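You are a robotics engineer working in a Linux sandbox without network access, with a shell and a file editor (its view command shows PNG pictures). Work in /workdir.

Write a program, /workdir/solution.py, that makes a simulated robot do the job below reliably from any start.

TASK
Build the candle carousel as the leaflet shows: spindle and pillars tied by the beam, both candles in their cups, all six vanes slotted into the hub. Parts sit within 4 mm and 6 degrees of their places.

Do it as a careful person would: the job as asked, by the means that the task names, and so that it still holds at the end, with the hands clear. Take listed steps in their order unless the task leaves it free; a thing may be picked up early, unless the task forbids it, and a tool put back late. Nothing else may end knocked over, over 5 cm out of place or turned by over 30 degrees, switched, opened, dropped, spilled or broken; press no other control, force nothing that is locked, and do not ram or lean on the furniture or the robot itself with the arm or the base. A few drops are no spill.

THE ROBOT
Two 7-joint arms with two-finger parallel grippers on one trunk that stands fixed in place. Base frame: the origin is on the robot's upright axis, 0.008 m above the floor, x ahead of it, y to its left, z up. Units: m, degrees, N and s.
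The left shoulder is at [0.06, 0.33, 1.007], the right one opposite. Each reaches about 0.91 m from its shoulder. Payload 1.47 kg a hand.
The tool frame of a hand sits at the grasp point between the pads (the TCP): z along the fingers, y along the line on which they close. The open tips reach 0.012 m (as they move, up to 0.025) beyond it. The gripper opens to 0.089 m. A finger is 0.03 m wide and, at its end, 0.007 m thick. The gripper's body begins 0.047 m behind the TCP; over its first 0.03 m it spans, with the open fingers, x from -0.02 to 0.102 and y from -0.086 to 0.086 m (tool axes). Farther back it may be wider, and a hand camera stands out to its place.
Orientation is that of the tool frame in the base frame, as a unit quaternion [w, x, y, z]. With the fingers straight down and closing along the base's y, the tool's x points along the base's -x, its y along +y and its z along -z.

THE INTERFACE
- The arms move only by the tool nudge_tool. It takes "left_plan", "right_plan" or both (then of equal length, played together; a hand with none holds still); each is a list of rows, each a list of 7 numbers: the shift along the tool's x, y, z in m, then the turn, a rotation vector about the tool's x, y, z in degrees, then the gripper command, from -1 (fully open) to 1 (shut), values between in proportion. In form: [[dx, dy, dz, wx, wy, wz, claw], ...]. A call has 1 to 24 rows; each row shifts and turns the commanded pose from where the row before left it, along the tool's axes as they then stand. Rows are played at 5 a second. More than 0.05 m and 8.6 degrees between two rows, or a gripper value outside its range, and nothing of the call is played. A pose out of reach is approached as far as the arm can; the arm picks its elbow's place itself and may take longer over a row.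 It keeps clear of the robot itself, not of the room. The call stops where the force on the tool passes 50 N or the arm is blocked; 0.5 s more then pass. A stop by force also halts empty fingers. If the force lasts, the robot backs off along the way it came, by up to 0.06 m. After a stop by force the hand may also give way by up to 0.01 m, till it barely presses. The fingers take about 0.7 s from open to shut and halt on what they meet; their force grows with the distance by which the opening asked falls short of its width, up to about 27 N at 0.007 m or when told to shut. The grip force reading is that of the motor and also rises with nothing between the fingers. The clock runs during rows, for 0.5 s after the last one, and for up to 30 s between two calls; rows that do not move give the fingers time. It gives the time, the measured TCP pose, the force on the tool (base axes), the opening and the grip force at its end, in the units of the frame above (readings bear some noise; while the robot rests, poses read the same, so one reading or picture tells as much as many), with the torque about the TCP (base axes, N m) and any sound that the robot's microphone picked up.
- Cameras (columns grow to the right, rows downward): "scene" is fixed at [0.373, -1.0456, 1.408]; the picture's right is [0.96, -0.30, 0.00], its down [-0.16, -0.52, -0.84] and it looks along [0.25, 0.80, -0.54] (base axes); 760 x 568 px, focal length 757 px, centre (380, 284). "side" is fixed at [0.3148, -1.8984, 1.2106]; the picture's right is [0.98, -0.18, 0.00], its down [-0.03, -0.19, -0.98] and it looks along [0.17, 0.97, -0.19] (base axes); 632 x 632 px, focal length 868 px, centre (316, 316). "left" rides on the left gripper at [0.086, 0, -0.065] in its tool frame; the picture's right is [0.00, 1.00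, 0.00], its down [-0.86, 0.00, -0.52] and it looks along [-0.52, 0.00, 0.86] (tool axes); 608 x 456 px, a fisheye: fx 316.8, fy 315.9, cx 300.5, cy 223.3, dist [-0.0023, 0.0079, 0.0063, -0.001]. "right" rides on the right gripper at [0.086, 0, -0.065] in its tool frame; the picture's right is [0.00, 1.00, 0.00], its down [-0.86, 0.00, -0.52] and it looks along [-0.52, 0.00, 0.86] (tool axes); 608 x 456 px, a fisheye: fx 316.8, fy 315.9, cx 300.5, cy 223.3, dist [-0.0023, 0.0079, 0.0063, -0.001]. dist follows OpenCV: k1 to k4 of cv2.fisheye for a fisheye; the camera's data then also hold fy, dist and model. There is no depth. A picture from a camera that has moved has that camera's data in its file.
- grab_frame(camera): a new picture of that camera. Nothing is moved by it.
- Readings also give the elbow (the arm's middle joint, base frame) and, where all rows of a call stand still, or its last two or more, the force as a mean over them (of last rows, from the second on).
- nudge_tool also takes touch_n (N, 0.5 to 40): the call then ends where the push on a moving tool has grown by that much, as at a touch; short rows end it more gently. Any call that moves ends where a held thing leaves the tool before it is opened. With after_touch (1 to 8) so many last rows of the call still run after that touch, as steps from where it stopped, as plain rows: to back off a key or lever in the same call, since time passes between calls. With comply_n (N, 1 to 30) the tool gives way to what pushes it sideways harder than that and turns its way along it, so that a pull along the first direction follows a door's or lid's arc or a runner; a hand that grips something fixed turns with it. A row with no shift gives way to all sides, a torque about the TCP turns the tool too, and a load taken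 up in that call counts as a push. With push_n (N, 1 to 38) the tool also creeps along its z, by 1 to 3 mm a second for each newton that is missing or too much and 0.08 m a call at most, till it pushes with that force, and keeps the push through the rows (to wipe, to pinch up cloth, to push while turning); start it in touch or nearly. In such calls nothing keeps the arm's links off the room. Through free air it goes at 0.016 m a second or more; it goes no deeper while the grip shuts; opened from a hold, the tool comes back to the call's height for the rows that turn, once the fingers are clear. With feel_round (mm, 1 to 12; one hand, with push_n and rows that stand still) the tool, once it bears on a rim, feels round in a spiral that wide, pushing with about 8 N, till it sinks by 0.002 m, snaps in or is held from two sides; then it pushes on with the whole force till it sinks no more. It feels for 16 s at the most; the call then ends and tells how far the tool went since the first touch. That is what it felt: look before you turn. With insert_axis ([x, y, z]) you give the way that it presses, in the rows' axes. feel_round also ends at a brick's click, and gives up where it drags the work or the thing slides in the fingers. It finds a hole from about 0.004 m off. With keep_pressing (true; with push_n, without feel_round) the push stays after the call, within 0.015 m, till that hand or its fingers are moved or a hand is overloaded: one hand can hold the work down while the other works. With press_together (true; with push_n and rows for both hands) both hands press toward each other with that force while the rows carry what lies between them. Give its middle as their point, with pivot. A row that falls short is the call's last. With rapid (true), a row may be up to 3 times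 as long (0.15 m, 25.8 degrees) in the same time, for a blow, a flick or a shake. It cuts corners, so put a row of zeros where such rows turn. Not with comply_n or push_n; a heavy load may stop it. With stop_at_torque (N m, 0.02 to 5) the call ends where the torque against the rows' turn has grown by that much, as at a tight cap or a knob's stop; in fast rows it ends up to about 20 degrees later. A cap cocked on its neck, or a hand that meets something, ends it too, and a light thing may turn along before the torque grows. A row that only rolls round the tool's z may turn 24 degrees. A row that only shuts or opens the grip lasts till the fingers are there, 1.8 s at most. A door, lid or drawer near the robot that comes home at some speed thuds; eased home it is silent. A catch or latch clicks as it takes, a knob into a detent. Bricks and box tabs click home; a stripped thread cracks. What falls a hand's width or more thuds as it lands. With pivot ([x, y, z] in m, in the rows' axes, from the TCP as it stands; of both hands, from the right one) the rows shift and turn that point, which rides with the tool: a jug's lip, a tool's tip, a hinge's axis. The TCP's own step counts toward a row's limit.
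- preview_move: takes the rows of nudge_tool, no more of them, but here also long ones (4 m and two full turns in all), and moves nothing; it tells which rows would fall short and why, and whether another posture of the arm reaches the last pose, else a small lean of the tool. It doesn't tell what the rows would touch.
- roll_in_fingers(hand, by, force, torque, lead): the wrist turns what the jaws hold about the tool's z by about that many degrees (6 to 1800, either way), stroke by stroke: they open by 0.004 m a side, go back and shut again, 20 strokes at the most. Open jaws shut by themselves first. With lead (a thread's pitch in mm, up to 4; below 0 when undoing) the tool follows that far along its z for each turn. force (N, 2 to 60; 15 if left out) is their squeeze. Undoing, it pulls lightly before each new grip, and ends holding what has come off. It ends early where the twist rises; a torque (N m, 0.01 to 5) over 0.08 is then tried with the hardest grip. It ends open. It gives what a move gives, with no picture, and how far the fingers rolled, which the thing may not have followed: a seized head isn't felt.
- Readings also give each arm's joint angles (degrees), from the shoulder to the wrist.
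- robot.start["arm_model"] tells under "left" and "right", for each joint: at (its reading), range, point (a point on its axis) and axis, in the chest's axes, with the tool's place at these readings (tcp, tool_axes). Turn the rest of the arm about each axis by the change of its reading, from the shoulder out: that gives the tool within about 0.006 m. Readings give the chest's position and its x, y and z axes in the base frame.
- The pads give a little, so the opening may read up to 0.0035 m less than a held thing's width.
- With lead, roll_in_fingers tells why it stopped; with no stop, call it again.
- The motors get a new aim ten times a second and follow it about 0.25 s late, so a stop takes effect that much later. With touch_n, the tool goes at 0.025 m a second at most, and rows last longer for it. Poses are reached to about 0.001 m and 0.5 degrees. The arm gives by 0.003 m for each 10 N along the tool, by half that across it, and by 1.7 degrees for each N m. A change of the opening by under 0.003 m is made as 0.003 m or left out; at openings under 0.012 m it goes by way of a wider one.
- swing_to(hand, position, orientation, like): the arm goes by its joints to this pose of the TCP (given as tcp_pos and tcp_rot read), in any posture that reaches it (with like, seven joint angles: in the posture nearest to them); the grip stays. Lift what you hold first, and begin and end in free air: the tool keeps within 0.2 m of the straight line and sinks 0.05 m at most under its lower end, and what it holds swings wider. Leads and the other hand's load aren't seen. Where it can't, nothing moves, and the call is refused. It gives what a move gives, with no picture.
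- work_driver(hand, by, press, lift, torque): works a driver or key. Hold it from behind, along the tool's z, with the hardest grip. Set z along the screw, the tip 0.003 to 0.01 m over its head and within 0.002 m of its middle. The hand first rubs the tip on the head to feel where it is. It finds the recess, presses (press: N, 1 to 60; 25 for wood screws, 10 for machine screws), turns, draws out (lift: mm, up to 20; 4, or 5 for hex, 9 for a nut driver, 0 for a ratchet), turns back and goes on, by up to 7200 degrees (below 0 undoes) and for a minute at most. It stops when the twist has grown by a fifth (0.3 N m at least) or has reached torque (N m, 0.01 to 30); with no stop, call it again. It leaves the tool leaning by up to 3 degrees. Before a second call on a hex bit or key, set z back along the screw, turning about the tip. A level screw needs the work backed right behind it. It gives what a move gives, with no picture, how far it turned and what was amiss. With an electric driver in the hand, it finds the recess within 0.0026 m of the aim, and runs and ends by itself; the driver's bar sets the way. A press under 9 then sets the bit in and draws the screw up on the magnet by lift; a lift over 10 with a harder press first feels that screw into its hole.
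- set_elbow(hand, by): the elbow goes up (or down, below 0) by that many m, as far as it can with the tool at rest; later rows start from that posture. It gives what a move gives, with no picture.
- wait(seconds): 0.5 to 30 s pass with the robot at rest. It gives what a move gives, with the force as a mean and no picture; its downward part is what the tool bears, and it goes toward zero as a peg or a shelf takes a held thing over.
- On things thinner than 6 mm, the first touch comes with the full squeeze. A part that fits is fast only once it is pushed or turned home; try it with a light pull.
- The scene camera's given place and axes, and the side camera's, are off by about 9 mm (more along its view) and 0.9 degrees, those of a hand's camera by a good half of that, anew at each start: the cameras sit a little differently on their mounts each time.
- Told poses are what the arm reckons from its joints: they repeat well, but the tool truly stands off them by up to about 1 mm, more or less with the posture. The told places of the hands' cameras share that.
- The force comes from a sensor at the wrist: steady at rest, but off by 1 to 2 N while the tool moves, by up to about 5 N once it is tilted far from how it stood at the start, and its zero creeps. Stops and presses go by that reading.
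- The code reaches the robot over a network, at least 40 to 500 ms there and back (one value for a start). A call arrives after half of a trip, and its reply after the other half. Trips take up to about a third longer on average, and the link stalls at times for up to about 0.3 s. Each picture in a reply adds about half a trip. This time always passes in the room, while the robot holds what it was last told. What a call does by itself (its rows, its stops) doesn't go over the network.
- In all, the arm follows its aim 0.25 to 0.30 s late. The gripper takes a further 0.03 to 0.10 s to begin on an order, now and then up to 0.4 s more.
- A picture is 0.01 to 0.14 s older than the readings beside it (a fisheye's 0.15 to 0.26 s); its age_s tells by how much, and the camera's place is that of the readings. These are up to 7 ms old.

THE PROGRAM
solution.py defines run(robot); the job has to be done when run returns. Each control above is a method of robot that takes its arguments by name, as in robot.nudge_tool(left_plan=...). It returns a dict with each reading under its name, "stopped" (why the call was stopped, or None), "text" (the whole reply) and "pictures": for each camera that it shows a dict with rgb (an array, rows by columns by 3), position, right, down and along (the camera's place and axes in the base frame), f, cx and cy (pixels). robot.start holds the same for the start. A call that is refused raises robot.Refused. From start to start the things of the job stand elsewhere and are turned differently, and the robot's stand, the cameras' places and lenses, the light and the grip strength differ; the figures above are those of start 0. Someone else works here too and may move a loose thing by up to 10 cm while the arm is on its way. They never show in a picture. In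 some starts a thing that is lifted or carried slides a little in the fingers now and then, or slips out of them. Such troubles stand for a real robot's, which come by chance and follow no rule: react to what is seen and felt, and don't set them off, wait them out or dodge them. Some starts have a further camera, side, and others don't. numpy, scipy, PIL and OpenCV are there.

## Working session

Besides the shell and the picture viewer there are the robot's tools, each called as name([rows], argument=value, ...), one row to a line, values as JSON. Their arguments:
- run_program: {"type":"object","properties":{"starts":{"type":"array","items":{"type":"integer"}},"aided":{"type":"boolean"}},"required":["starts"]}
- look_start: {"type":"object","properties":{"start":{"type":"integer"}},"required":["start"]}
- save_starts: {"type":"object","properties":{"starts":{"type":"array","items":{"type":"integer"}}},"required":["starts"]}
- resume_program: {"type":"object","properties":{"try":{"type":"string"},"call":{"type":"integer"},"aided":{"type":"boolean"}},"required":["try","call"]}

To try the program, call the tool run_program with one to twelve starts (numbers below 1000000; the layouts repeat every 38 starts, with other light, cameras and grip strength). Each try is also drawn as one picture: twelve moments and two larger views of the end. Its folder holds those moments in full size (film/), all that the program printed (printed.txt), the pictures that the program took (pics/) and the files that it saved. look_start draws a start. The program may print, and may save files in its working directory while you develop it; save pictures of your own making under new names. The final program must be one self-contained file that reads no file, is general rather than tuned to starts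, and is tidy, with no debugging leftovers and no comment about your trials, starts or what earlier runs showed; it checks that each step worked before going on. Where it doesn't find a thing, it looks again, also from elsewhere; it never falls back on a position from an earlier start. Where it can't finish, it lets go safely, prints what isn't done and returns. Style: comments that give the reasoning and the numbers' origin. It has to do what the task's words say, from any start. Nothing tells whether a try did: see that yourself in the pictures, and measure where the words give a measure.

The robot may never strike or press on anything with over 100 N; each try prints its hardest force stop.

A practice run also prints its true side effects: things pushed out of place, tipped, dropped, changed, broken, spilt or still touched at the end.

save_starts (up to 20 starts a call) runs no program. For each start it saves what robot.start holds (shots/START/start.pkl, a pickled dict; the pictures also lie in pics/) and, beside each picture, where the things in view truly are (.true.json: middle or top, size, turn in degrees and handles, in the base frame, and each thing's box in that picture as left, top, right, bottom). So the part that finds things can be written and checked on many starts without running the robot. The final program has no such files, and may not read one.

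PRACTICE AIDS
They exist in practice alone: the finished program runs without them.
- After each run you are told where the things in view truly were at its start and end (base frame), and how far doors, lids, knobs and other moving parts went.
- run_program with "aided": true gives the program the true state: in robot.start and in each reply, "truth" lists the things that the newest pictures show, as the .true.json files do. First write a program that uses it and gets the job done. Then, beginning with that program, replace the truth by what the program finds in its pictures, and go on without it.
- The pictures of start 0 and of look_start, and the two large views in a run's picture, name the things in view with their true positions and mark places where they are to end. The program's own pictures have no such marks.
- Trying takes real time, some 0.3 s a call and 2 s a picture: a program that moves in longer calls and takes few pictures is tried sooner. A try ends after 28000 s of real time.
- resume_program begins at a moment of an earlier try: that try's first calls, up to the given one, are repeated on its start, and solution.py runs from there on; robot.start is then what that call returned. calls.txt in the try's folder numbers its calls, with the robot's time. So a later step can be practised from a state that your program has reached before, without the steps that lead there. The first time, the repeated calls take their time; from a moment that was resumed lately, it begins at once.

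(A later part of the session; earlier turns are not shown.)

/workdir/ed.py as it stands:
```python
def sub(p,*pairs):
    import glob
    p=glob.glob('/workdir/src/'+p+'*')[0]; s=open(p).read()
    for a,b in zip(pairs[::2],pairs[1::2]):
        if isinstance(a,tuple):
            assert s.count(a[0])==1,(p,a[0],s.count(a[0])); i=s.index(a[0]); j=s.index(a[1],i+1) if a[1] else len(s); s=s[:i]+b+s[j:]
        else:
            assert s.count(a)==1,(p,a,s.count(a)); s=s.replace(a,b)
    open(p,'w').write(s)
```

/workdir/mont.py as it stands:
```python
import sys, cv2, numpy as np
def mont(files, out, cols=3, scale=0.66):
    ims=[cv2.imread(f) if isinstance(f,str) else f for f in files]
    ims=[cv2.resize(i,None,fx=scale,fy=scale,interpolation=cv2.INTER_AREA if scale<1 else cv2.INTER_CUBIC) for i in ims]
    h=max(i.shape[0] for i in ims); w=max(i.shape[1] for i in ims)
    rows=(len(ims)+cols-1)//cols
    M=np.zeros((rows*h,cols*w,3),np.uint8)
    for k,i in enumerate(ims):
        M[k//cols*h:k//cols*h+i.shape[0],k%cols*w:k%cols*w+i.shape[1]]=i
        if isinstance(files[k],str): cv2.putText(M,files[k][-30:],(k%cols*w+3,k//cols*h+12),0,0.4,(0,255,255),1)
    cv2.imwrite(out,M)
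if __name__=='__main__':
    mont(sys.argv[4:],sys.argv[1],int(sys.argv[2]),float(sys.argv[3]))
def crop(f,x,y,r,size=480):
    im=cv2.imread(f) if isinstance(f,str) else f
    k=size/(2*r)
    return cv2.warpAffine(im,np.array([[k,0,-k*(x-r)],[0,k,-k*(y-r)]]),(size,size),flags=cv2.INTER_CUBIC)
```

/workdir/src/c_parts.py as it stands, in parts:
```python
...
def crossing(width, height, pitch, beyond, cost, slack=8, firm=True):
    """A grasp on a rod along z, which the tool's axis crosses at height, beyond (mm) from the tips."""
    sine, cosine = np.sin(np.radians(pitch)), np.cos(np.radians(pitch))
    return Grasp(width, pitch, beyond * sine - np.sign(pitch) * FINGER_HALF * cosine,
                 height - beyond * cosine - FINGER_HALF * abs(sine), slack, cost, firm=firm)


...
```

```bash
cd /workdir && cat src/j_job.py; cat tap.py
```

```text
# ======================================================================================
# The job
# ======================================================================================

def ring(radius, z, x=0):
    return [(x * X + radius * heading(angle) + z * Z) * MM for angle in range(0, 360, 90)]


# A joint is made by lowering a part through depth (mm), onto what is named. sights are the
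# points around it, in the part's frame, that a camera has to see.
Joint = collections.namedtuple('Joint', 'onto depth sights')
JOINTS = {
    SPINDLE: [Joint('bearing', 18, ring(7, 4))],
    PILLAR: [Joint('socket', 13, ring(9, 4))],
    CANDLE: [Joint('cup', 13.5, ring(11, 4))],
    BEAM: [Joint('needle', 12, ring(8, -6)),
           Joint('pegs', PEG, ring(13, -4, -SOCKET_SPAN) + ring(13, -4, SOCKET_SPAN))],
    HUB: [Joint('needle', HUB_HOLE, ring(8, -6))],
    VANE: [Joint('slot', 2 * VANE_HALF, ring(11, -2, -5))],
}
HOVER = 8        # mm above a joint's mouth at which the part is looked at
TOUCH = 2.5      # N: above the noise of a moving tool, and too little to shift a part in the fingers
PATIENCE = 8     # tries after which a step is given up


def grip_doubt(part):
    """Flat pads leave a part free to slide and to swivel between them, and no more."""
    return doubt((2.5, 0.3, 2.5), (0.4, 3, 0.4), inverse(part.pose))


class Job(Planner):
    def __init__(self, robot):
        super().__init__(robot)
        self.errands = {}    # the posture that an arm is working toward

    # ---- taking and leaving ----

    def approach(self, part, arm, grasp, stop):
        """Put the open fingers round a part, after a last look at it from close by."""
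        part.pose = part.pose @ inverse(part.place) @ stop.pose
        self.errands = {arm: stop.angles}
        self.clear_away(self.other(arm))
        arm.set_gap(grasp.gap)
        self.travel(arm, stop.pose @ grasp.pose @ shift(z=-STAND_OFF), stop.angles)
        views = self.look(arm)
        if part.bearer:
            self.measure(views)
            share, _ = agreement(views, part.bearer, self.things)
        else:
            share, _ = refine(views, part, self.things, level_doubt(part, (2, 2, 0.2), (0.02, 0.02, 1.5)), 16)
        log('pre-grasp', part.shape.name, round(share, 2), mmdeg(inverse(stop.pose) @ part.place))  # DEV
        snap(views, [part], self.things)  # DEV
        if share < SURE * (0.6 if part.bearer else 1) or apart(stop.pose, part.place)[0] > 10 * MM:
            raise Mishap(f'the {part.shape.name} is not where it was')
        goal = part.place @ grasp.pose @ inverse(arm.error.pose)
        near, nearer = goal @ raised(-35), goal @ raised(-4)
        if arm.play(arm.line(near, 5) + arm.line(nearer, 5, near) + arm.line(goal, 1.5, nearer), touch_n=4):
            # Round a lying part, the lower finger may reach the table a little early.
            if apart(goal, arm.pose)[0] > 5 * MM:
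                raise Mishap(f'the fingers met something on their way to the {part.shape.name}')

    def take_hold(self, part, arm, grasp, stop):
        self.approach(part, arm, grasp, stop)
        arm.set_gap(0)
        log('gap', arm.gap, arm.force)  # DEV
        if not grasp.width - 3.5 < arm.gap < grasp.width + 1.5:
            gap = arm.gap
            arm.set_gap(max(grasp.gap, gap + 6))
            raise Mishap(f'the fingers shut to {gap:.1f} mm on the {part.shape.name}')

    def pick(self, carry):
        part, arm, grasp = carry.part, carry.arm, carry.grasp
        self.take_hold(part, arm, grasp, carry.start)
        part.pose, part.holder = inverse(grasp.pose), arm
        arm.load, arm.grasp, arm.astray, start = part, grasp, False, arm.aim
        try:
            fumble(self, arm)  # DEV
            arm.move(lifted(start, 45 * MM), 5)
        except Mishap:
            # What is still in the fingers goes back down where it came from.
            if arm.load:
                arm.glide(start, 1.5, touch_n=TOUCH)
                self.let_go(arm)
            raise

    def let_go(self, arm, bearer=None):
        part, arm.load = arm.load, None
        part.pose = inverse(bearer.place) @ part.place if bearer else part.place
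        part.holder, part.bearer = None, bearer
        arm.set_gap(arm.grasp.gap)
        self.back_off(arm)

    @staticmethod
    def back_off(arm):
        arm.play([arm.aim @ raised(-back) for back in (3, 7, 13, 22, 36, 55)])

    def clear_away(self, arm):
        """Park an arm, and before it the other one if that bars its way."""
        if not self.route(arm, arm.perch, arm.parked):
            self.park(self.other(arm))
        self.park(arm)

    def set_down(self, carry):
        """Lower the held part till it touches, and let go of it."""
        arm, goal = carry.arm, carry.end.pose @ inverse(carry.part.pose)
        self.errands = {arm: carry.end.angles}
        self.travel(arm, lifted(goal, (90 if arm.astray else 30) * MM), carry.end.angles)
        arm.glide(lifted(goal, -20 * MM), 1.4, touch_n=TOUCH)
        log('put down', (arm.pose - goal)[:3, 3] * 1e3)  # DEV
        self.let_go(arm)

    def lay_over(self, carry):
        self.set_down(carry)
        part = carry.part
        part.pose = carry.end.pose
        spread = level_doubt(part, (3, 3, 0.2), (0.02, 0.02, 4))
        if refine(self.look(carry.arm), part, self.things, spread, 30)[0] < SURE:
            raise Mishap(f'the {part.shape.name} did not stay as it was put down')

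    # ---- making a joint ----

    def target(self, carry, joint):
        """The part's pose with the joint made, going by the latest fit."""
        pose = self.bearer_for(carry.part.shape).place @ carry.way
        if joint.onto == 'needle':
            pose[:3, 3] = apply(self.seated(SPINDLE)[0].place, SPINDLE_LENGTH * MM * Z) - joint.depth * MM * Z
        if joint.onto == 'pegs':
            a, b = (apply(pillar.place, PILLAR_LENGTH * MM * Z) for pillar in self.seated(PILLAR))
            pose = frame((a + b) / 2 - joint.depth * MM * Z, Z, (b - a) * np.sign((b - a) @ pose[:3, 0]))
        return pose

    def watch(self, carry, joint):
        """Views of a joint: two from the free hand, square to each other, and the holder's own."""
        arm, watcher = carry.arm, self.other(carry.arm)
        watcher.set_gap(min(watcher.asked_gap, 30))
        target = self.target(carry, joint)
        points = np.vstack([apply(pose, joint.sights) for pose in (carry.part.place, target @ raised(joint.depth))])
        covers = [(thing.shape, thing.place) for thing in (*self.things, arm.hand)]
        # The watcher also keeps clear of where the holder goes next.
        goal = target @ inverse(carry.part.pose)
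        rivals = [arm.angles, *arm.solve(np.array([goal, goal @ shift(z=-STAND_OFF)]), arm.angles)[0]]
        views = []

        def dislike(sights):
            taken = [unit((view.camera[:3, 3] - points.mean(0))[:2]) for view in views]
            return steepness(sights) + sum(6 * (unit(sights[:, :2]) @ old) ** 4 for old in taken)

        for _ in range(2):
            pose, angles = self.vantage(watcher, points, dislike, covers, rivals)
            if pose is None:
                break
            log('watch', ((pose @ watcher.mount.pose)[:3, 3] - points.mean(0)) * 1e3, angles.round())  # DEV
            if apart(pose, watcher.pose)[0] > 1 * MM:
                self.travel(watcher, pose, angles)
            views += self.look(watcher)
        return views + self.look(arm)

    def lower(self, arm, target, joint):
        """Lower the held part toward target till it touches; returns how many mm it is short."""
        def station(height):
            # The hand turns only in steps of about 0.8 degrees, so its turn is taken as it is read.
            reach = (arm.load.place - arm.pose)[:3, 3]
            return shift(*apply(target, height * MM * Z) - reach - arm.aim[:3, 3]) @ arm.aim

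        arm.move(station(joint.depth + HOVER - 1), 5)
        # A stop comes 0.25 s late, so the rows are short at the mouth and at the bottom.
        heights = np.r_[joint.depth + np.array([4, 2, 1, 0, -1, -2]),
                        np.linspace(joint.depth - 4, 2.5, int(joint.depth / 3.5)), np.arange(1.2, -4, -1.2)]
        arm.play([station(height) for height in heights], touch_n=TOUCH)
        short = (arm.pose - station(0))[:3, 3] @ target[:3, 2] / MM
        log('peck', arm.load.shape.name, self.aside, 'left', round(short, 1), 'of', joint.depth, ((arm.pose - station(short))[:3, 3] @ target[:3, :2]) * 1e3)  # DEV
        return short

    def see_held(self, views, part):
        """Fit the held part and the carousel to the views; returns whether the part shows."""
        self.measure(views, part, grip_doubt(part))
        return agreement(views, part, self.things)[0] > SURE

    def find_held(self, views, part):
        """The same, and if the part doesn't show there, for one that has slid a long way."""
        before = part.pose
        if not self.see_held(views, part):
            part.pose = before
            for times, reach in ((5, 70), (2, 30)):
                Fit(views, {part: times ** 2 * grip_doubt(part)}, self.things).hunt(part, [part], reach)
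            if not self.see_held(views, part):
                part.pose, part.holder.astray = before, True
                raise Mishap(f'the {part.shape.name} has shifted in the fingers')

    def glance(self, part):
        """Whether the held part shows about where it was in the fingers, from where the hands are.
        Two views are too few to trust a fit that says otherwise."""
        before = part.pose
        if self.see_held(self.look(*self.arms), part) and apart(before, part.pose)[0] < 2 * MM:
            return True
        part.pose = before
        return False

    def is_made(self, carry, joint):
        """Whether the joint looks made; a part that gives way in the fingers only feels so."""
        if not self.glance(carry.part):
            self.find_held(self.watch(carry, joint), carry.part)
        off = inverse(self.target(carry, joint)) @ carry.part.place
        log('made?', mmdeg(off))  # DEV
        return max(length(off[:2, 3]), off[2, 3]) < 3 * MM and angle_between(off[:3, 2], Z) < 7

    def join(self, carry, joint):
        """Line the held part up by sight and lower it, till it goes in.

        The arm lands about 0.3 mm off its aim, which is all the play that a joint has, so it may
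        take several tries. They spread out in a sunflower pattern, in case the views mislead,
        and more so along the pads, which is the way that the holder's own camera sees least well.
        """
        arm, part = carry.arm, carry.part
        near = False
        for tries in range(32):
            # The base stays put under a touch on the rim, but all that stands on it shifts a little.
            if not (near and tries % 4 and (part.shape in RODS or self.glance(part))):
                self.find_held(self.watch(carry, joint), part)
            aside = np.array([0.26, 0.19, 0]) * MM * np.sqrt(tries) * heading(137.5 * tries)
            target = self.target(carry, joint) @ shift(*aside)
            self.aside = mmdeg(inverse(self.target(carry, joint)) @ target)[:2]  # DEV
            hover = target @ raised(joint.depth + HOVER) @ inverse(arm.error.pose @ part.pose)
            distance, angle = apart(hover, arm.pose)
            if self.clearances(arm, (target @ inverse(part.pose))[None], arm.angles[None], arm.gap).min() < -2 * MM:
                arm.astray = True
                raise Mishap(f'the {part.shape.name} has slid so that the fingers are in its way')
            log('correction', mmdeg(inverse(arm.pose @ part.pose) @ hover @ part.pose))  # DEV
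            if angle > 0.8:
                arm.move(hover, 3)
            near = distance < 10 * MM and angle < 6
            if near and self.lower(arm, target, joint) < 2.5 and self.is_made(carry, joint):
                return
            arm.move(hover, 3)
        raise Mishap(f'the {part.shape.name} did not go onto the {joint.onto}')

    def seat(self, carry):
        arm, part = carry.arm, carry.part
        self.errands = {arm: carry.end.angles}
        first = JOINTS[part.shape][0]
        hover = self.target(carry, first) @ raised(first.depth + HOVER) @ inverse(part.pose)
        self.travel(arm, lifted(hover, 30 * MM), carry.end.angles)
        if arm.glide(hover, 3, touch_n=TOUCH):
            arm.move(lifted(arm.aim, HOVER * MM), 3)
        for joint in JOINTS[part.shape]:
            self.join(carry, joint)
        self.let_go(arm, self.bearer_for(part.shape))
        self.confirm(self.look(*self.arms), part, SEAT_DOUBT / 2)
        if not part.bearer:
            raise Mishap(f'the {part.shape.name} does not seem to sit right')

    # ---- turning the hub ----

    def stroke_toward(self, angles):
        """The easiest stroke by one of angles, or else part of the way; or None."""
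        return next(filter(None, (self.stroke(np.divide(angles, parts)) for parts in (1, 2, 3))), None)

    def turn_hub(self, stroke):
        """Turn the hub by a vane, which also brings a leaning frame upright."""
        if not stroke:
            raise Mishap('no hand can turn the hub')
        _, vane, arm, grasp, stop, angle = stroke
        log('TURN', arm.name, round(stroke[0], 2), grasp.pitch, round(angle))  # DEV
        hub = self.seated(HUB)[0]
        before = bearing(hub.pose[:, 0])
        self.take_hold(vane, arm, grasp, stop)
        angle += wrap(before - bearing(hub.pose[:, 0]))
        seat = self.base.pose @ SEATS[HUB][0]
        upright = seat @ inverse(self.base.pose @ swayed(HUB, SEATS[HUB][0], self.sway))
        # The joints lag unevenly; at 2 degrees a row the tool keeps to the arc.
        arc = [self.about_spindle(part_way) @ upright for part_way in np.linspace(0, angle, 2 + int(abs(angle) / 2))]
        start, rows = arm.aim, arm.line(upright @ arm.aim, 1.5)
        for stretch in np.array_split(arc, 1 + len(arc) // 12):
            stopped, rows = arm.play(rows + list(stretch @ start), touch_n=6), []
            if stopped or arm.contorted():
                break
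        log('turned', stopped, arm.force, self.sway * 1e3)  # DEV
        arm.set_gap(grasp.gap)
        self.back_off(arm)
        if stopped:
            raise Mishap(stopped)
        hub.pose = inverse(self.base.pose) @ stretch[-1] @ hub.place
        self.measure(self.look(arm))

    def askew(self):
        """The turn that brings two vanes over the beam, as the leaflet shows them from above."""
        return wrap(-bearing(self.seated(HUB)[0].pose[:, 0]), 60)

    def offer_slot(self):
        """The slots for the next vane, with the hub turned till one of them is easy to reach.

        The first three vanes go into every other slot, as in the leaflet; that keeps the hub level.
        """
        slots = self.free_seats(VANE)
        threes = [[slot for slot in SEATS[VANE][k::2] if any(slot is free for free in slots)] for k in (0, 1)]
        if 0 < len(threes[0]) != len(threes[1]) > 0:
            slots = min(threes, key=len)
        for _ in range(4):
            now = self.direct(self.at_hand(VANE), slots)
            anyhow = self.direct_anywhere()
            if not self.seated(VANE) or not anyhow or (now and now.cost < anyhow.cost + 0.8):
                break
            turns = [wrap(bearing(anyhow.way[:, 0]) - bearing(slot[:, 0])) for slot in slots]
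            least = min(turns, key=abs)
            # Within 20 degrees of the best side a slot is as good as there.
            stroke = self.stroke_toward([angle - np.clip(angle / 2, -20, 20)
                                         for angle in turns if abs(angle) < abs(least) + 45])
            if not stroke:
                return self.free_seats(VANE)
            self.turn_hub(stroke)
        return slots

    def direct_anywhere(self):
        """The easiest Carry of a vane if a free slot faced any way wanted."""
        things = self.things
        self.things = [thing for thing in things if thing not in self.seated(VANE)]
        carry = self.direct(self.at_hand(VANE), [spin @ SEATS[VANE][0] for spin in ROUND])
        self.things = things
        return carry

    # ---- the steps ----

    def at_hand(self, shape):
        """The loose parts to choose from; one that is held or lies on the base comes first."""
        parts = self.loose(shape)
        return ([part for part in parts if part.holder]
                or [part for part in parts if length((part.place - self.base.pose)[:2, 3]) < BASE.extent[0]] or parts)

    def add(self, shape):
        """Bring a part of that shape into its seat, or a carry nearer to it."""
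        parts = self.at_hand(shape)
        if not parts:
            raise Mishap(f'no loose {shape.name} was found')
        if self.bears_more(shape):
            raise Mishap(f'the {shape.name} cannot be put in under what is built')
        for arm in self.arms:
            if arm.load and arm.load.shape is not shape:
                self.unload(arm)
        if shape is VANE:
            ways = self.offer_slot()
        else:
            # The far seat first, while nothing stands in front of it.
            seat = max(self.free_seats(shape), key=lambda pose: (self.base.pose @ pose)[0, 3])
            ways = [seat @ spin for spin in SPINS[shape]]
        carry = self.direct(parts, ways)
        if not carry or carry.cost > 2 * DETOUR:
            anywhere = [spin @ SEATS[VANE][0] for spin in ROUND] if shape is VANE else ways
            detour = next(filter(None, (self.indirect(part, anywhere) for part in parts)), None)
            if not carry or (detour and detour.cost + DETOUR < carry.cost):
                carry = detour
        # If no chain of carries is in sight, the part may lie better once it is put down anew.
        carry = carry or next(filter(None, map(self.indirect, parts)), None)
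        if not carry:
            raise Mishap(f'no hand can take the {shape.name} where it lies')
        log('PLAN', shape.name, carry.arm.name, round(carry.cost, 2), carry.grasp.pitch, carry.start.angles.round(), carry.way is not None, carry.end.angles.round())  # DEV
        if not carry.part.holder:
            self.pick(carry)
        if carry.way is None:
            self.lay_over(carry)
        else:
            self.seat(carry)

    def withdraw(self):
        """Take both hands up out of the work and park them."""
        self.things = [thing for thing in self.things if not thing.holder or thing.holder.load is thing]
        for arm in self.arms:
            if arm.load:
                arm.glide(lifted(arm.aim, 30 * MM), 5)
            elif self.clearances(arm, arm.pose[None], arm.angles[None], arm.gap).min() < 15 * MM:
                self.back_off(arm)
        for arm in sorted(self.arms, key=lambda arm: bool(arm.load)):
            if arm.load and arm.astray:
                self.unload(arm)
            self.clear_away(arm)

    def unload(self, arm):
        carry = self.indirect(arm.load)
        if not carry:
            raise Mishap(f'there is no place to put the {arm.load.shape.name} down')
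        self.set_down(carry)

    def undone(self):
        """What is still to do, in order: for each step its name, and what does it or part of it."""
        steps = [(f'{shape.name} {number + 1} of {len(seats)}', functools.partial(self.add, shape))
                 for shape, seats in SEATS.items() for number in range(len(self.seated(shape)), len(seats))]
        if self.seated(VANE) and self.sway.any():
            steps.insert(0, ('setting the frame upright', lambda: self.turn_hub(self.stroke([0]))))
        if self.seated(VANE) and abs(self.askew()) > 2.5:
            steps.append(('turning two vanes over the beam', lambda: self.turn_hub(self.stroke_toward([self.askew()]))))
        return steps

    def look_over(self):
        self.withdraw()
        self.survey()

    def attempt(self, name, step):
        """Whether a step ran to its end. If it didn't, the postures that it led to are shunned."""
        self.errands = {}
        try:
            step()
        except (Mishap, self.robot.Refused, np.linalg.LinAlgError) as mishap:
            log('MISHAP', name, mishap)  # DEV
            print(f'{name}: {mishap}')
            for arm, posture in self.errands.items():
                self.setbacks[arm].append(posture)
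            return False
        return True

    def build(self):
        """Work through the steps. After a mishap, and before ending, all is looked over anew."""
        for arm in self.arms:
            arm.glide(lifted(arm.pose, max(arm.shoulder[2] + 0.1 - arm.pose[2, 3], 0)), 40)
        tries, lost = collections.Counter(), True
        while True:
            if lost or not self.undone():
                seen = any(self.attempt('looking', self.look_over) for _ in range(PATIENCE))
                if not seen or not self.undone():
                    return
            name, step = self.undone()[0]
            tries[name] += 1
            if tries[name] > PATIENCE:
                return
            lost = not self.attempt(name, step)

    def leave(self):
        """Put down what is still held, and take the hands away."""
        self.attempt('leaving', self.withdraw)
        for arm in self.arms:
            if arm.load:
                self.attempt('leaving', functools.partial(self.unload, arm))
                self.attempt('leaving', self.withdraw)


def run(robot):
    job = Job(robot)
    try:
        job.build()
    finally:
        job.leave()
        undone = [name for name, _ in job.undone()]
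        print('Not done: ' + ', '.join(undone) + '.' if undone else 'The carousel is built.')


# ---- dev only ----
import pickle as _pk, time as _time, traceback as _tb
_run = run
_logf = None
def log(*a):
    global _logf
    if _logf is None: _logf = open('log.txt', 'w')
    print(f'[{_Tap.n} {_Tap.t:.0f}s]', *a, file=_logf, flush=True)
def mmdeg(T): return untwist(T)*[1e3,1e3,1e3,57.3,57.3,57.3]
class _Tap:
    n = 0; t = 0
    def __init__(s, r):
        s.start = dict(r.start); s.start['pictures'] = dict(r.start.get('pictures') or {})
        for n in ('left', 'right'):
            if n not in s.start['pictures']: s.start['pictures'][n] = r.grab_frame(camera=n)['pictures'][n]
        s._r = r; s.Refused = r.Refused; s._f = open('tape.pkl', 'wb'); _pk.dump(s.start, s._f); s.truth = r.start.get('truth')
    def __getattr__(s, name):
        def call(**k):
            _Tap.n += 1
            try: rep = getattr(s._r, name)(**k)
            except s.Refused as e:
                _pk.dump((name, k, str(e)), s._f); s._f.flush(); log('REFUSED', name, e); raise
            c = dict(rep); c['pictures'] = {n: {a: b for a, b in p.items() if a != 'rgb'} for n, p in rep.get('pictures', {}).items()}
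            _pk.dump((name, k, c), s._f); s._f.flush(); _Tap.t = rep.get('t', _Tap.t); s.truth = rep.get('truth'); s.last = rep
            return rep
        return call
def run(robot):
    np.set_printoptions(precision=2, suppress=True, linewidth=200)
    t0 = _time.time()
    try: _run(_Tap(robot))
    except Exception: log(_tb.format_exc()); print(_tb.format_exc()[-400:])
    log('END real', round(_time.time() - t0), 'cpu', round(_time.process_time()))
def snap(views, things, others):
    ims = []
    for view in views:
        im = cv2.resize(view.picture['rgb'][..., ::-1], None, fx=3, fy=3, interpolation=cv2.INTER_CUBIC)
        for t in trace_all([view], things, others, 2):
            pl, cl = t.nearest_edges(np.zeros(t.count))
            for q, e, c in zip(view.pixels(apply(view.place(t.thing), t.points)), pl, cl):
                cv2.circle(im, tuple(int(v) for v in np.round((q * 3 + 1) * 16)), 22, (0,255,0) if abs(e) < .5 and c > .2 else (0,255,255) if abs(e) < 1 and c > .1 else (255,0,255), -1, cv2.LINE_AA, 4)
        ims.append(im)
    cv2.imwrite(f'snap{_Tap.n:03d}.jpg', np.hstack(ims), [1, 85])
    cs = [np.clip(v.pixels(v.place(things[-1])[:3, 3]) * 3, 320, [1824 - 320, 1368 - 320]).astype(int) for v in views]
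    cv2.imwrite(f'zoom{_Tap.n:03d}.jpg', np.hstack([im[y-300:y+300, x-300:x+300] for im, (x, y) in zip(ims, cs)]), [1, 92])
def dump_state(job, name):
    arms = job.arms; T = list(job.things)
    T += [x for x in [job.base, job.leaflet] if x and x not in T]
    d = dict(n=len(job.things), things=[(t.shape.name, t.pose, arms.index(t.holder) if t.holder else None, T.index(t.bearer) if t.bearer in T else None) for t in T],
             arms=[dict(pose=a.pose, angles=a.angles, gap=a.gap, aim=a.aim, asked_gap=a.asked_gap, mount=a.mount.pose, error=a.error.pose, load=T.index(a.load) if a.load in T else None,
                        grasp=GRASPS[a.load.shape].index(a.grasp) if a.load and a.grasp in GRASPS[a.load.shape] else None) for a in arms],
             table=(job.table.height, job.table.outline), sway=job.sway)
    _pk.dump(d, open(name, 'wb'))
_init = Job.__init__
def _keep(self, robot): _Tap.job = self; _init(self, robot)
Job.__init__ = _keep
_log = log
def log(*a):
    _log(*a)
    if a[0] in ('MISHAP', 'PLAN', 'TURN', 'SURVEY'): dump_state(_Tap.job, f'{getattr(_Tap, "dir", ".")}/state{_Tap.n}{a[0][0]}.pkl')
def fumble(*a): pass
```

```bash
cd /workdir && python - <<'E'
from ed import sub
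sub('c_', """            + [crossing(*end, 90, 5.5, 4.0, slack=3, firm=False) for end in [(width, height), *ends]])""",
"""            + [crossing(*end, pitch, 5.5, 4.0, slack=3, firm=False)
               for end in [(width, height), *ends] for pitch in (-90, 90)])""")
E
cat dev.py; ls runs | tail -20; ls runs/028_start83 | head -50; cat runs/028_start83/printed.txt | head -30
```

```text
import pickle,json,types,time,glob,sys,os
for f in sorted(glob.glob('/workdir/src/*.py')): exec(compile(open(f).read(),f,'exec'))
from mont import mont,crop
from truth import truth
np.set_printoptions(precision=2,suppress=True,linewidth=200)
def mmdeg(T): return untwist(T)*[1e3,1e3,1e3,57.3,57.3,57.3]
def fake(s): return types.SimpleNamespace(start=pickle.load(open(f'/workdir/shots/{s%38}/start.pkl','rb')))
def draw(view,things,box=None,others=(),size=600):
    tr=trace_all([view],things,others,2)
    px=[view.pixels(apply(view.place(t.thing),t.points)) for t in tr]
    if box is None:
        a=np.vstack(px) if px else np.array([[0,0],[608,456]]); c=(a.min(0)+a.max(0))/2; r=(a.max(0)-a.min(0)).max()/2+12; box=(c[0],c[1],r)
    x,y,r=box; k=size/2/r
    im=crop(view.picture['rgb'][...,::-1].copy(),x,y,r,size)
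    for t,p in zip(tr,px):
        pl,cl=t.nearest_edges(np.zeros(t.count))
        for q,e,c in zip(p,pl,cl):
            cv2.circle(im,tuple(int(v) for v in np.round((q-[x-r,y-r])*k*16)),int(np.clip(6*k,6,20)),(0,255,0) if abs(e)<.5 and c>.2 else (0,255,255) if abs(e)<1 and c>.1 else (255,0,255),-1,cv2.LINE_AA,4)
    return im
def tape(d):
    f=open(d+'/tape.pkl','rb'); start=pickle.load(f); out=[]
    pics=sorted((p for p in glob.glob(d+'/pics/*.png') if not os.path.basename(p).startswith('000')),key=lambda p:int(os.path.basename(p).split('_')[0]))
    while True:
        try: out.append(pickle.load(f))
        except EOFError: break
    js=[(json.load(open(p[:-3]+'json')),p) for p in pics]
    for n,k,r in out:
        if n=='grab_frame':
            for p in r['pictures'].values():
                while js and not np.allclose(js[0][0]['position'],p['position'],atol=2e-4): js.pop(0)
                p['file']=js.pop(0)[1] if js else None
    return start,out
def fill(rep):
    for p in rep.get('pictures',{}).values():
        if 'rgb' not in p: p['rgb']=(cv2.imdecode(p['png'],1) if 'png' in p else cv2.imread(p['file'])[...,::-1].copy())
    return rep
def views_of(d):
    start,calls=tape(d); R=types.SimpleNamespace(start=start); C=Cell(R); V=[]
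    for n,k,rep in calls:
        if n=='grab_frame':
            R.grab_frame=lambda camera:fill(rep); V+=C.look(*[a for a in C.arms if a.name==k['camera']])
        elif isinstance(rep,dict) and 't' in rep:
            for a in C.arms: a.read(rep)
    return C,V
def true_things(s):
    if isinstance(s,str):
        st,calls=tape(s); T=list({(t['name'],tuple(np.round(t['centre'],2))):t for r in [st]+[c[2] for c in calls] for t in r.get('truth') or []}.values())
    else: T=truth(s%38)
    tz=[t for t in T if 'base' in t['name']][0]['foot_top_z'][0]; out=[]
    for t in T:
        n=t['name'].split()[-1]; P=shift(*t['centre'])@turn(Z,t['yaw']); sh=globals().get(n.upper())
        if sh is None: continue
        if n=='vane': P=P@(turn(Y,3) if t['tilt']<10 else turn(Y,6.5)@turn(X,-33.3))@shift(-.0375)
        elif n=='spindle' and t['tilt']>10: P=shift(*t['centre'])@turn(Z,t['yaw'])@turn(Y,29.5)@shift(0,0,-.1)
        else: P=P@shift(0,0,-t['size'][2]/2)@turn(Z,90 if n=='rail' else 0)
        if P is not None: out.append(Thing(sh,P))
    return tz,out
def log(*a): pass
def snap(*a): pass
def state(run,name):
    d='/workdir/runs/'+run; J=Job(types.SimpleNamespace(start=pickle.load(open(d+'/tape.pkl','rb')))); s=pickle.load(open(f'{d}/state{name}.pkl','rb'))
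    T=[Thing(globals()[n.upper()],p,None if h is None else J.arms[h]) for n,p,h,b in s['things']]
    for t,(n,p,h,b) in zip(T,s['things']):
        t.bearer=None if b is None else T[b]
        if n in('base','leaflet'): setattr(J,n,t)
    J.things=T[:s['n']]; J.table=Table(*s['table']); J.sway=s['sway']
    for a,e in zip(J.arms,s['arms']):
        for k in('pose','angles','gap','aim','asked_gap'): setattr(a,k,e[k])
        a.mount.pose=e['mount']; a.error.pose=e['error']; a.hand=Thing(hand_shape(round(a.gap,1)),np.eye(4),a)
        if e['load'] is not None: a.load=T[e['load']]; a.grasp=GRASPS[a.load.shape][e['grasp'] or 0]
    return J
025_start82
025_start83
025_start84
025_start85
025_start86
026_start87
026_start88
026_start89
026_start90
026_start91
026_start92
026_start93
026_start94
026_start95
026_start96
026_start97
026_start98
027_start97
028_start83
029_start90
calls.txt
film
film.png
log.txt
pics
printed.txt
snap030.jpg
snap047.jpg
snap084.jpg
snap134.jpg
snap150.jpg
snap156.jpg
snap161.jpg
solution.py
state107S.pkl
state129P.pkl
state129S.pkl
state194S.pkl
state25P.pkl
state25S.pkl
state40P.pkl
state48M.pkl
state79P.pkl
state79S.pkl
state85M.pkl
tape.pkl
zoom030.jpg
zoom047.jpg
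zoom084.jpg
zoom134.jpg
zoom150.jpg
zoom156.jpg
zoom161.jpg
spindle 1 of 1: the fingers met something on their way to the spindle
spindle 1 of 1: the fingers met something on their way to the spindle
The carousel is built.
```

```bash
cd /workdir && cat src/f_arm.py src/g_cell.py
```

```text
# ======================================================================================
# An arm: its joints, and the rows that move it
# ======================================================================================

class Mishap(Exception):
    """A step did not go as planned; the message says what was seen or felt."""


class Arm:
    OPEN = 88.9      # mm
    WRIST = 0.247    # m from the TCP back to the sixth joint

    def __init__(self, robot, name):
        self.robot, self.name = robot, name
        start = robot.start
        model = start['arm_model'][name]
        chest = frame(start['chest position'], *np.array(start['chest axes'])[[2, 0]])
        self.model_angles, self.limits = np.array(model['at']), np.array(model['range'])
        self.points, self.axes = apply(chest, model['point']), unit(rotate(chest, model['axis']))
        self.model_tool = chest @ frame(model['tcp'], *np.array(model['tool_axes'])[[2, 0]])
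        self.shoulder = self.points[0]
        self.side = np.sign(self.shoulder[1])
        self.gap, self.hand, self.load, self.grasp = np.inf, None, None, None
        self.astray = False    # whether the load hangs in the fingers in a way that isn't known
        self.read(start)
        self.aim, self.asked_gap = self.pose, self.OPEN
        self.told_mount = inverse(self.pose) @ told_camera(start['pictures'][name])
        self.mount, self.error = Placed(self.told_mount), Placed(np.eye(4))
        self.cast = colour_cast(start['pictures'][name]['rgb'])
        # The arm parks high on its own side, out of the other's way.
        self.perch = shift(*self.shoulder + [0.33, 0.06 * self.side, 0.14]) @ turn(Y, -20) @ DOWN
        self.parked = self.postures(self.perch[None])[0][0]

    def read(self, reply):
        w, *xyz = reply[self.name + '_tcp_rot']
        self.pose = shift(*reply[self.name + '_tcp_pos'])
        self.pose[:3, :3] = Rotation.from_quat([*xyz, w]).as_matrix()
        self.angles = np.array(reply[self.name + '_joint angles'])
        self.force = np.array(reply[self.name + '_ft_force'])
        gap = reply[self.name + '_finger_gap'] / MM
        if abs(gap - self.gap) > 0.25:    # less is noise
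            self.gap, self.hand = gap, Thing(hand_shape(round(gap, 1)), np.eye(4), self)

    def check_grip(self):
        """A part that slides may be caught again by a thinner piece: a needle, a peg or a blade."""
        part = self.load
        if part and self.gap < 1:
            self.load = None
            raise Mishap(f'the {part.shape.name} slipped out of the {self.name} hand')
        if part and self.gap < self.grasp.width - 4.5 and not self.astray:
            self.astray = True
            raise Mishap(f'the {part.shape.name} slid far in the {self.name} hand')

    # ---- joints ----

    def forward(self, angles):
        """For rows of joint angles: the tool's poses, and each joint's point and axis."""
        poses = np.tile(np.eye(4), (len(angles), 1, 1))
        points, axes = np.empty((2, len(angles), 7, 3))
        turns = np.radians(angles - self.model_angles)[:, :, None, None]
        for j, (point, axis) in enumerate(zip(self.points, self.axes)):
            rotation = poses[:, :3, :3]
            points[:, j], axes[:, j] = rotation @ point + poses[:, :3, 3], rotation @ axis
            cross = np.array([[0, -axis[2], axis[1]], [axis[2], 0, -axis[0]], [-axis[1], axis[0], 0]])
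            rotation = rotation @ (np.eye(3) + np.sin(turns[:, j]) * cross
                                   + (1 - np.cos(turns[:, j])) * (cross @ cross))
            poses[:, :3, :3], poses[:, :3, 3] = rotation, points[:, j] - rotation @ point
        return poses @ self.model_tool, points, axes

    def solve(self, poses, near, rounds=16):
        """Joint angles for poses by damped least squares, and by how much (m) each falls short."""
        angles = np.broadcast_to(near, (len(poses), 7))
        lever = 0.2    # m that a radian counts for
        for left in range(rounds, 0, -1):
            tools, points, axes = self.forward(angles)
            turned = Rotation.from_matrix(poses[:, :3, :3] @ tools[:, :3, :3].transpose(0, 2, 1))
            miss = np.c_[poses[:, :3, 3] - tools[:, :3, 3], lever * turned.as_rotvec()]
            moves = np.concatenate([np.cross(axes, tools[:, None, :3, 3] - points), lever * axes], 2)
            # What freedom is left keeps the elbow up.
            ease = -np.radians(angles) * [0, 0, 0.2 * (left > 3), 0, 0, 0, 0]
            wanted = miss - np.einsum('nj,njk->nk', ease, moves)
            normal = moves.transpose(0, 2, 1) @ moves + 1e-4 * np.eye(6)
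            step = np.degrees(ease + (moves @ np.linalg.solve(normal, wanted[..., None]))[..., 0])
            step /= np.maximum(np.abs(step).max(1, keepdims=True) / 25, 1)
            angles = np.clip(angles + step, self.limits[:, 0] + 4, self.limits[:, 1] - 4)
        return angles, length(miss)

    def first_guess(self, poses, bend):
        """Postures near poses, with the elbow up and the wrist bent one way (1) or the other (-1)."""
        angles = np.tile([0.0, 5, 0, 115, 0, 50 * bend, 0], (len(poses), 1))
        wrists = poses[:, :3, 3] - self.WRIST * poses[:, :3, 2]

        def swivel(joint, now, wanted):
            axis = axes[:, joint]
            now, wanted = np.cross(axis, now), np.cross(axis, wanted)
            sine, cosine = (np.cross(now, wanted) * axis).sum(1), (now * wanted).sum(1)
            angles[:, joint] = wrap(angles[:, joint] + np.degrees(np.arctan2(sine, cosine)))

        _, points, axes = self.forward(angles)
        swivel(0, points[:, 4] - self.shoulder, wrists - self.shoulder)
        bends = np.linspace(178, 25, 20)
        spans = length(self.forward(np.outer(bends, np.eye(7)[3]))[1][:, 4] - self.shoulder)
        angles[:, 3] = np.interp(length(wrists - self.shoulder) - 0.04 * bend, spans, bends)
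        _, points, axes = self.forward(angles)
        swivel(1, points[:, 4] - self.shoulder, wrists - self.shoulder)
        for joint, column in ((4, 2), (5, 2), (6, 0)):
            tools, _, axes = self.forward(angles)
            swivel(joint, tools[:, :3, column], poses[:, :3, column])
        return angles

    def postures(self, poses, near=None):
        """The easiest posture for each pose, or the one near that given; and its strain, which
        is infinite out of reach."""
        guesses = ([self.first_guess(poses, bend) for bend in (1, -1)] if near is None
                   else [np.tile(near, (len(poses), 1))])
        angles, short = self.solve(np.vstack([poses] * len(guesses)), np.vstack(guesses))
        strain = np.where(short < 0.5 * MM, self.strain(angles), np.inf)
        best = strain.reshape(len(guesses), -1).argmin(0) * len(poses) + np.arange(len(poses))
        return angles[best], strain[best]

    def strain(self, angles):
        """How awkward postures are: near a joint's limit, stretched out, or with the wrist rolled."""
        room = np.minimum(angles - self.limits[:, 0], self.limits[:, 1] - angles)
        cramped = (ramp(room, np.array([40, 40, 40, 25, 50, 30, 50]), 0) ** 2).sum(1)
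        return 3 * cramped + 3 * ramp(angles[:, 3], 60, 25) ** 2 + (angles[:, 4] / 160) ** 2 + (angles[:, 2] / 70) ** 2

    def contorted(self):
        """Rows that lead past a straight wrist make the elbow wander, or spin the wrist to its limit."""
        return abs(self.angles[2]) > 35 or abs(self.angles[4]) > 140 or abs(self.angles[6]) > 150

    def link_balls(self, angles):
        """Balls (x, y, z, radius) along the upper arm and the forearm, for rows of joint angles."""
        _, points, axes = self.forward(angles)
        wrist, elbow = points[:, 4], points[:, 3]
        # The forearm runs along the fifth joint's axis, which passes beside the elbow.
        crook = wrist + axes[:, 4] * ((elbow - wrist) * axes[:, 4]).sum(1, keepdims=True)
        centres = np.concatenate([np.linspace(points[:, 0], elbow, 4, axis=1),
                                  np.linspace(crook, wrist, 7, axis=1)], 1)
        return np.concatenate([centres, np.full((*centres.shape[:2], 1), 0.075)], 2)

    # ---- moving ----

    def play(self, poses, gap=None, **options):
        """Lead the tool through poses, a row each. Returns why it stopped early, or None."""
        self.asked_gap = self.asked_gap if gap is None else min(gap, self.OPEN)
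        claw = 1 - 2 * self.asked_gap / self.OPEN
        for first in range(0, len(poses), 24):
            rows, way = [], [self.aim]
            for pose in poses[first:first + 24]:
                # Rows are played to 0.1 mm; rounding them here keeps that from adding up.
                step = untwist(inverse(self.aim) @ pose)
                move, spin = step[:3].round(4), np.degrees(step[3:]).round(2)
                rows.append(np.r_[move, spin, claw].tolist())
                way += self.line(self.aim @ twist(np.r_[move, np.radians(spin)]), 0.5)
                self.aim = way[-1]
            reply = self.robot.nudge_tool(**{self.name + '_plan': rows}, **options)
            self.read(reply)
            if reply['stopped']:
                # After a touch the rows go on from their own line, as far as the tool got.
                self.aim = min(way, key=lambda pose: length((pose - self.pose)[:3, 3]))
            distance, angle = apart(self.aim, self.pose)
            short = distance > 4 * MM or angle > 2
            if short:
                self.aim = self.pose
            self.check_grip()
            if reply['stopped'] or short:
                'as much as' in str(reply['stopped']) or log(self.name, 'STOP', reply['stopped'], round(distance * 1e3, 1), round(angle, 1))  # DEV
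                return reply['stopped'] or 'the arm fell short'
        return None

    def line(self, goal, step, start=None):
        """Poses along the straight line to goal, at most step (mm, or degrees up to 8) apart."""
        start = self.aim if start is None else start
        whole = untwist(inverse(start) @ goal)
        steps = max(length(whole[:3]) / (step * MM), np.degrees(length(whole[3:])) / min(8, step))
        count = max(1, int(np.ceil(steps - 0.01)))
        return [start @ twist(whole * (i + 1) / count) for i in range(count)]

    def glide(self, goal, step=20, **options):
        return self.play(self.line(goal, step), **options)

    def move(self, goal, step=20, **options):
        """A glide that nothing should stop."""
        stopped = self.glide(goal, step, **options)
        if stopped:
            raise Mishap(stopped)

    def set_gap(self, gap):
        if abs(gap - self.asked_gap) > 0.5:
            self.play([self.aim], gap)

    def swing(self, posture, pose=None, halvings=4):
        """Go by the joints to posture, which puts the tool at pose.

        Where the joints' straight way would take the tool far off its own straight line, the
        robot picks another way, blind to the room. So such a swing is made in halves, as is one
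        that the robot refuses; a short one that it refuses goes by rows.
        """
        way = self.forward(np.linspace(self.angles, posture, 9))[0]
        pose = way[-1] if pose is None else pose
        bulges = length((way - np.linspace(way[0], way[-1], 9))[:, :3, 3]).max() > 40 * MM
        x, y, z, w = Rotation.from_matrix(pose[:3, :3]).as_quat().tolist()
        reply = None
        if not (bulges and halvings):
            with contextlib.suppress(self.robot.Refused):
                reply = self.robot.swing_to(hand=self.name, position=pose[:3, 3].tolist(),
                                            orientation=[w, x, y, z], like=posture.tolist())
        if reply is None:
            long = max(np.divide(apart(pose, self.pose), (0.04, 10))) > 1
            if halvings and (bulges or (long and np.abs(posture - self.angles).max() > 20)):
                self.swing((self.angles + posture) / 2, None, halvings - 1)
                self.swing(posture, pose, halvings - 1)
            else:
                self.move(pose)
            return
        self.read(reply)
        self.aim = pose if apart(pose, self.pose)[0] < 3 * MM else self.pose
        self.check_grip()
        if reply['stopped']:
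            raise Mishap(reply['stopped'])

    def follow(self, route, goal):
        self.error = Placed(np.eye(4))    # each posture has an error of its own
        for posture in route[1:-1]:
            self.swing(posture)
        self.swing(route[-1], goal)


# ======================================================================================
# The work cell: keeping clear of things, getting about, and choosing where to look from
# ======================================================================================

BERTH = 45 * MM    # what a swing keeps clear by where it can, since its path is known only roughly
FAR = 70 * MM      # clearances beyond this are all alike
JOINT_SWEEP = np.array([10, 10, 8, 8, 4, 5, 2.5])    # mm that the hand sweeps for a degree of each joint
HALT = 200         # mm of sweep that take as long as a stop and a start


def carry(poses, points):
    """Points of the tool frame in the base frame, for each of the tool's poses."""
    return points @ poses[:, :3, :3].transpose(0, 2, 1) + poses[:, None, :3, 3]


def crowding(room, berth):
    """For rows of clearances, a cost for coming nearer than berth; infinite where one is a touch."""
    return np.where(room.min(1) < -1 * MM, np.inf, (ramp(room, berth, 0) ** 2).sum(1))


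class Cell:
    def __init__(self, robot):
        self.robot = robot
        self.arms = [Arm(robot, 'left'), Arm(robot, 'right')]
        self.things = []
        self.table = None

    def other(self, arm):
        return self.arms[arm is self.arms[0]]

    def standing(self):
        return [thing for thing in self.things if not thing.holder]

    # ---- keeping clear ----

    def clearances(self, arm, poses, angles, gap, load=None, skip=(), rivals=()):
        """For each pose, the hand's distance from the table, from each thing and from each of
        the other arm's postures in rivals. load is a thing with its pose in the tool frame."""
        balls = hand_shape(round(gap)).balls.copy()
        # The fingertips' shape is known best; what lies farther back gets a wider berth.
        balls[:, 3] += 5 * MM * ramp(balls[:, 2], -10 * MM, -70 * MM)
        if load:
            held = load.shape.balls
            balls = np.vstack([balls, np.c_[apply(load.pose, held[:, :3]), held[:, 3]]])
        links = arm.link_balls(angles)
        centres = np.concatenate([carry(poses, balls[:, :3]), links[:, 4:, :3]], 1)
        radii = np.r_[balls[:, 3], links[0, 4:, 3]]
        low, high = (centres - radii[:, None]).min(1), (centres + radii[:, None]).max(1)

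        def from_shape(shape, pose):
            middle, reach = apply(pose, shape.middle), np.abs(pose[:3, :3]) @ shape.extent + FAR
            close = ((low < middle + reach) & (high > middle - reach)).all(1)
            local = apply(inverse(pose), centres[close].reshape(-1, 3))
            sizes = np.tile(radii, close.sum())
            room = length(np.maximum(np.abs(local - shape.middle) - shape.extent, 0)) - sizes
            near = room < FAR
            result = np.full(len(poses), FAR)
            if near.any():
                room[near] = shape.distance(local[near]) - sizes[near]
                result[close] = room.reshape(-1, len(radii)).min(1)
            return result

        # The arms' own feet and their pedestal end 0.14 m ahead of the shoulders.
        result = [low[:, 2] - self.table.height,
                  (centres[..., 0] - radii)[:, :len(balls)].min(1) - arm.shoulder[0] - 0.08]
        result += [from_shape(thing.shape, thing.place) for thing in self.standing() if thing not in skip]
        other = self.other(arm)
        for posture in rivals:
            hand, tool = hand_shape(round(other.gap)), other.forward(posture[None])[0][0]
            big = np.vstack([other.link_balls(posture[None])[0],
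                             np.c_[apply(tool, hand.balls[-3:, :3]), hand.balls[-3:, 3]]])
            room = (cdist(centres.reshape(-1, 3), big[:, :3]) - big[:, 3]).min(1)
            room = (room.reshape(centres.shape[:2]) - radii).min(1)
            if other.load:
                room = np.minimum(room, from_shape(other.load.shape, tool @ other.load.pose))
            result.append(np.minimum(room, from_shape(hand, tool)) - 25 * MM)
        return np.minimum(np.column_stack(result), FAR)

    # ---- getting about ----

    def waypoints(self, arm, goal, angles, count=40):
        """Postures that may lie on a way to goal: drawn back and up from either end, and between."""
        random = np.random.default_rng(0)
        poses = np.repeat([arm.pose, goal], count, 0)
        steps = np.array([0.15, 0.25, 0.15]) * random.random((2 * count, 3)) * (random.random((2 * count, 3)) < 0.7)
        poses[:, :3, 3] += (-steps[:, :1] * poses[:, :3, 2] + steps[:, 1:2] * Z
                            + steps[:, 2:] * unit(arm.side * Y + random.normal(size=(2 * count, 3))))
        near = arm.solve(poses, np.repeat([arm.angles, angles], count, 0), 8)[0]
        corners = np.array([near[:count], near[count:], np.tile(arm.parked, (count, 1))])
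        blends = np.einsum('nk,knj->nj', random.dirichlet([0.8, 0.8, 0.4], count), corners)
        return np.vstack([near, blends, corners[2, :1]])

    def route(self, arm, goal, angles, tries=400):
        """Postures from the arm's own to angles, on a way that is short and roomy; or None.

        The way over the waypoints that looks best is tried, which gives its legs their true
        costs, till no other way looks much better.
        """
        def room(path):
            return self.clearances(arm, arm.forward(path)[0], path, arm.gap, arm.load,
                                   rivals=[self.other(arm).angles])

        def toll(rooms):
            return crowding(np.maximum(rooms, 0), BERTH)

        @functools.lru_cache(None)
        def leg_cost(i, j):
            along = room(np.linspace(nodes[i], nodes[j], 3 + int(sweeps[i, j] / 25)))
            return HALT + sweeps[i, j] * (1 + 20 * toll(along).mean()) if (along >= least).all() else np.inf

        nodes = np.vstack([arm.angles, angles, self.waypoints(arm, goal, angles)])
        sweeps = cdist(nodes * JOINT_SWEEP, nodes * JOINT_SWEEP, 'cityblock')
        rooms = room(nodes)
        # No way comes nearer to a thing than 8 mm, unless one of its ends does.
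        least = np.minimum(np.minimum(rooms[0], np.maximum(rooms[1], 2 * MM)) - 2 * MM, 8 * MM)
        stays = np.where((rooms >= least).all(1), 500 * toll(rooms), np.inf)
        legs = HALT + sweeps + np.add.outer(stays, stays)
        best, cheapest = None, np.inf
        for tried in range(tries):
            costs, following = dijkstra(legs, indices=1, return_predecessors=True)
            if costs[0] >= 0.8 * cheapest or (best and tried > 80):
                break
            way = [0]
            while way[-1] != 1:
                way.append(following[way[-1]])
            for i, j in zip(way, way[1:]):
                # Where a leg proves poor, others from its waypoints are likely to be so too.
                if leg_cost(i, j) > 2 * legs[i, j]:
                    legs[list({i, j} - {0, 1})] *= 1.3
                legs[i, j] = legs[j, i] = leg_cost(i, j)
            cost = sum(map(leg_cost, way, way[1:]))
            if cost < cheapest:
                best, cheapest = list(nodes[way]), cost
        return best

    def travel(self, arm, goal, near=None):
        """Take the tool to goal through free air, in a posture near the given one."""
        route = self.route(arm, goal, arm.postures(goal[None], near)[0][0])
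        if route is None:
            raise Mishap(f'the {arm.name} hand found no free way')
        arm.follow(route, goal)

    def park(self, arm):
        if apart(arm.pose, arm.perch)[0] > 5 * MM:
            self.travel(arm, arm.perch, arm.parked)

    # ---- looking ----

    def look(self, *arms):
        """A view from each of arms. Pictures are a little old, so the arms come to rest first."""
        reply = self.robot.wait(seconds=0.5)
        for arm in self.arms:
            arm.read(reply)
            arm.check_grip()
        pictures = {arm: self.robot.grab_frame(camera=arm.name)['pictures'][arm.name] for arm in arms}
        for arm, picture in pictures.items():
            # A picture's data tell the hand's turn to one more decimal than the readings.
            arm.pose = told_camera(picture) @ inverse(arm.told_mount)
        return [View(picture, arm, self.arms) for arm, picture in pictures.items()]

    def vantage(self, arm, points, dislike, covers=(), rivals=(), distances=(0.16, 0.2, 0.25, 0.32)):
        """The best pose to see points from and its posture, or two Nones. dislike rates the
        directions from the points to the camera; covers are (shape, pose) that may hide them."""
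        middle = points.mean(0)
        directions = np.array([np.cos(rise) * heading(azimuth) + np.sin(rise) * Z
                               for rise in np.radians([5, 17, 30, 45, 60, 75])
                               for azimuth in range(0, 360, 15 if rise < 1 else 30)])
        eyes = np.vstack([middle + distance * directions for distance in distances]
                         + [(arm.pose @ arm.mount.pose)[:3, 3]])
        costs = dislike(unit(eyes - middle)) + 10 * length(eyes - middle)
        costs[length(eyes - arm.shoulder) > 0.85] = np.inf
        for i in np.flatnonzero(np.isfinite(costs)):
            costs[i] += 8 * hidden(eyes[i], points, covers, 2 * MM).mean()
        holds = np.array([turn(Z, roll) @ turn(X, -tilt) @ inverse(arm.mount.pose)
                          for roll in range(0, 360, 45) for tilt in (0, 18)])
        poses = np.vstack([frame(eye, middle - eye, np.cross(middle - eye, Z)) @ holds
                           for eye in eyes[:-1]] + [arm.pose[None]])
        # Staying put saves a move, which is worth a slightly poorer view.
        costs = np.r_[np.repeat(costs[:-1], len(holds)), costs[-1] - 0.7]
        local = carry(np.linalg.inv(poses), points).reshape(-1, 3)
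        lens = self.robot.start['pictures'][arm.name]
        lost = ~in_picture(lens, project(lens, apply(inverse(arm.mount.pose), local)), 20)
        lost |= hand_shape(round(arm.gap)).hides(arm.mount.pose[:3, 3], local, 2 * MM)
        costs += 8 * lost.reshape(len(poses), -1).mean(1)
        best = None, None, np.inf
        order = np.argsort(costs)
        for batch in np.array_split(order, len(order) // 250):
            if costs[batch[0]] + 0.3 >= best[2]:
                break
            angles, strain = arm.postures(poses[batch])
            total = costs[batch] + strain + np.abs(angles - arm.angles).max(1) / 300
            hopeful = total < best[2]
            if hopeful.any():
                room = self.clearances(arm, poses[batch][hopeful], angles[hopeful], arm.gap, rivals=rivals)
                total[hopeful] += 5 * crowding(room, BERTH)
                for i in np.argsort(total)[:4]:
                    if total[i] < best[2] and self.route(arm, poses[batch][i], angles[i], 20):
                        best = poses[batch][i], angles[i], total[i]
        log('vantage', round(best[2], 2))  # DEV
        return best[:2]
```

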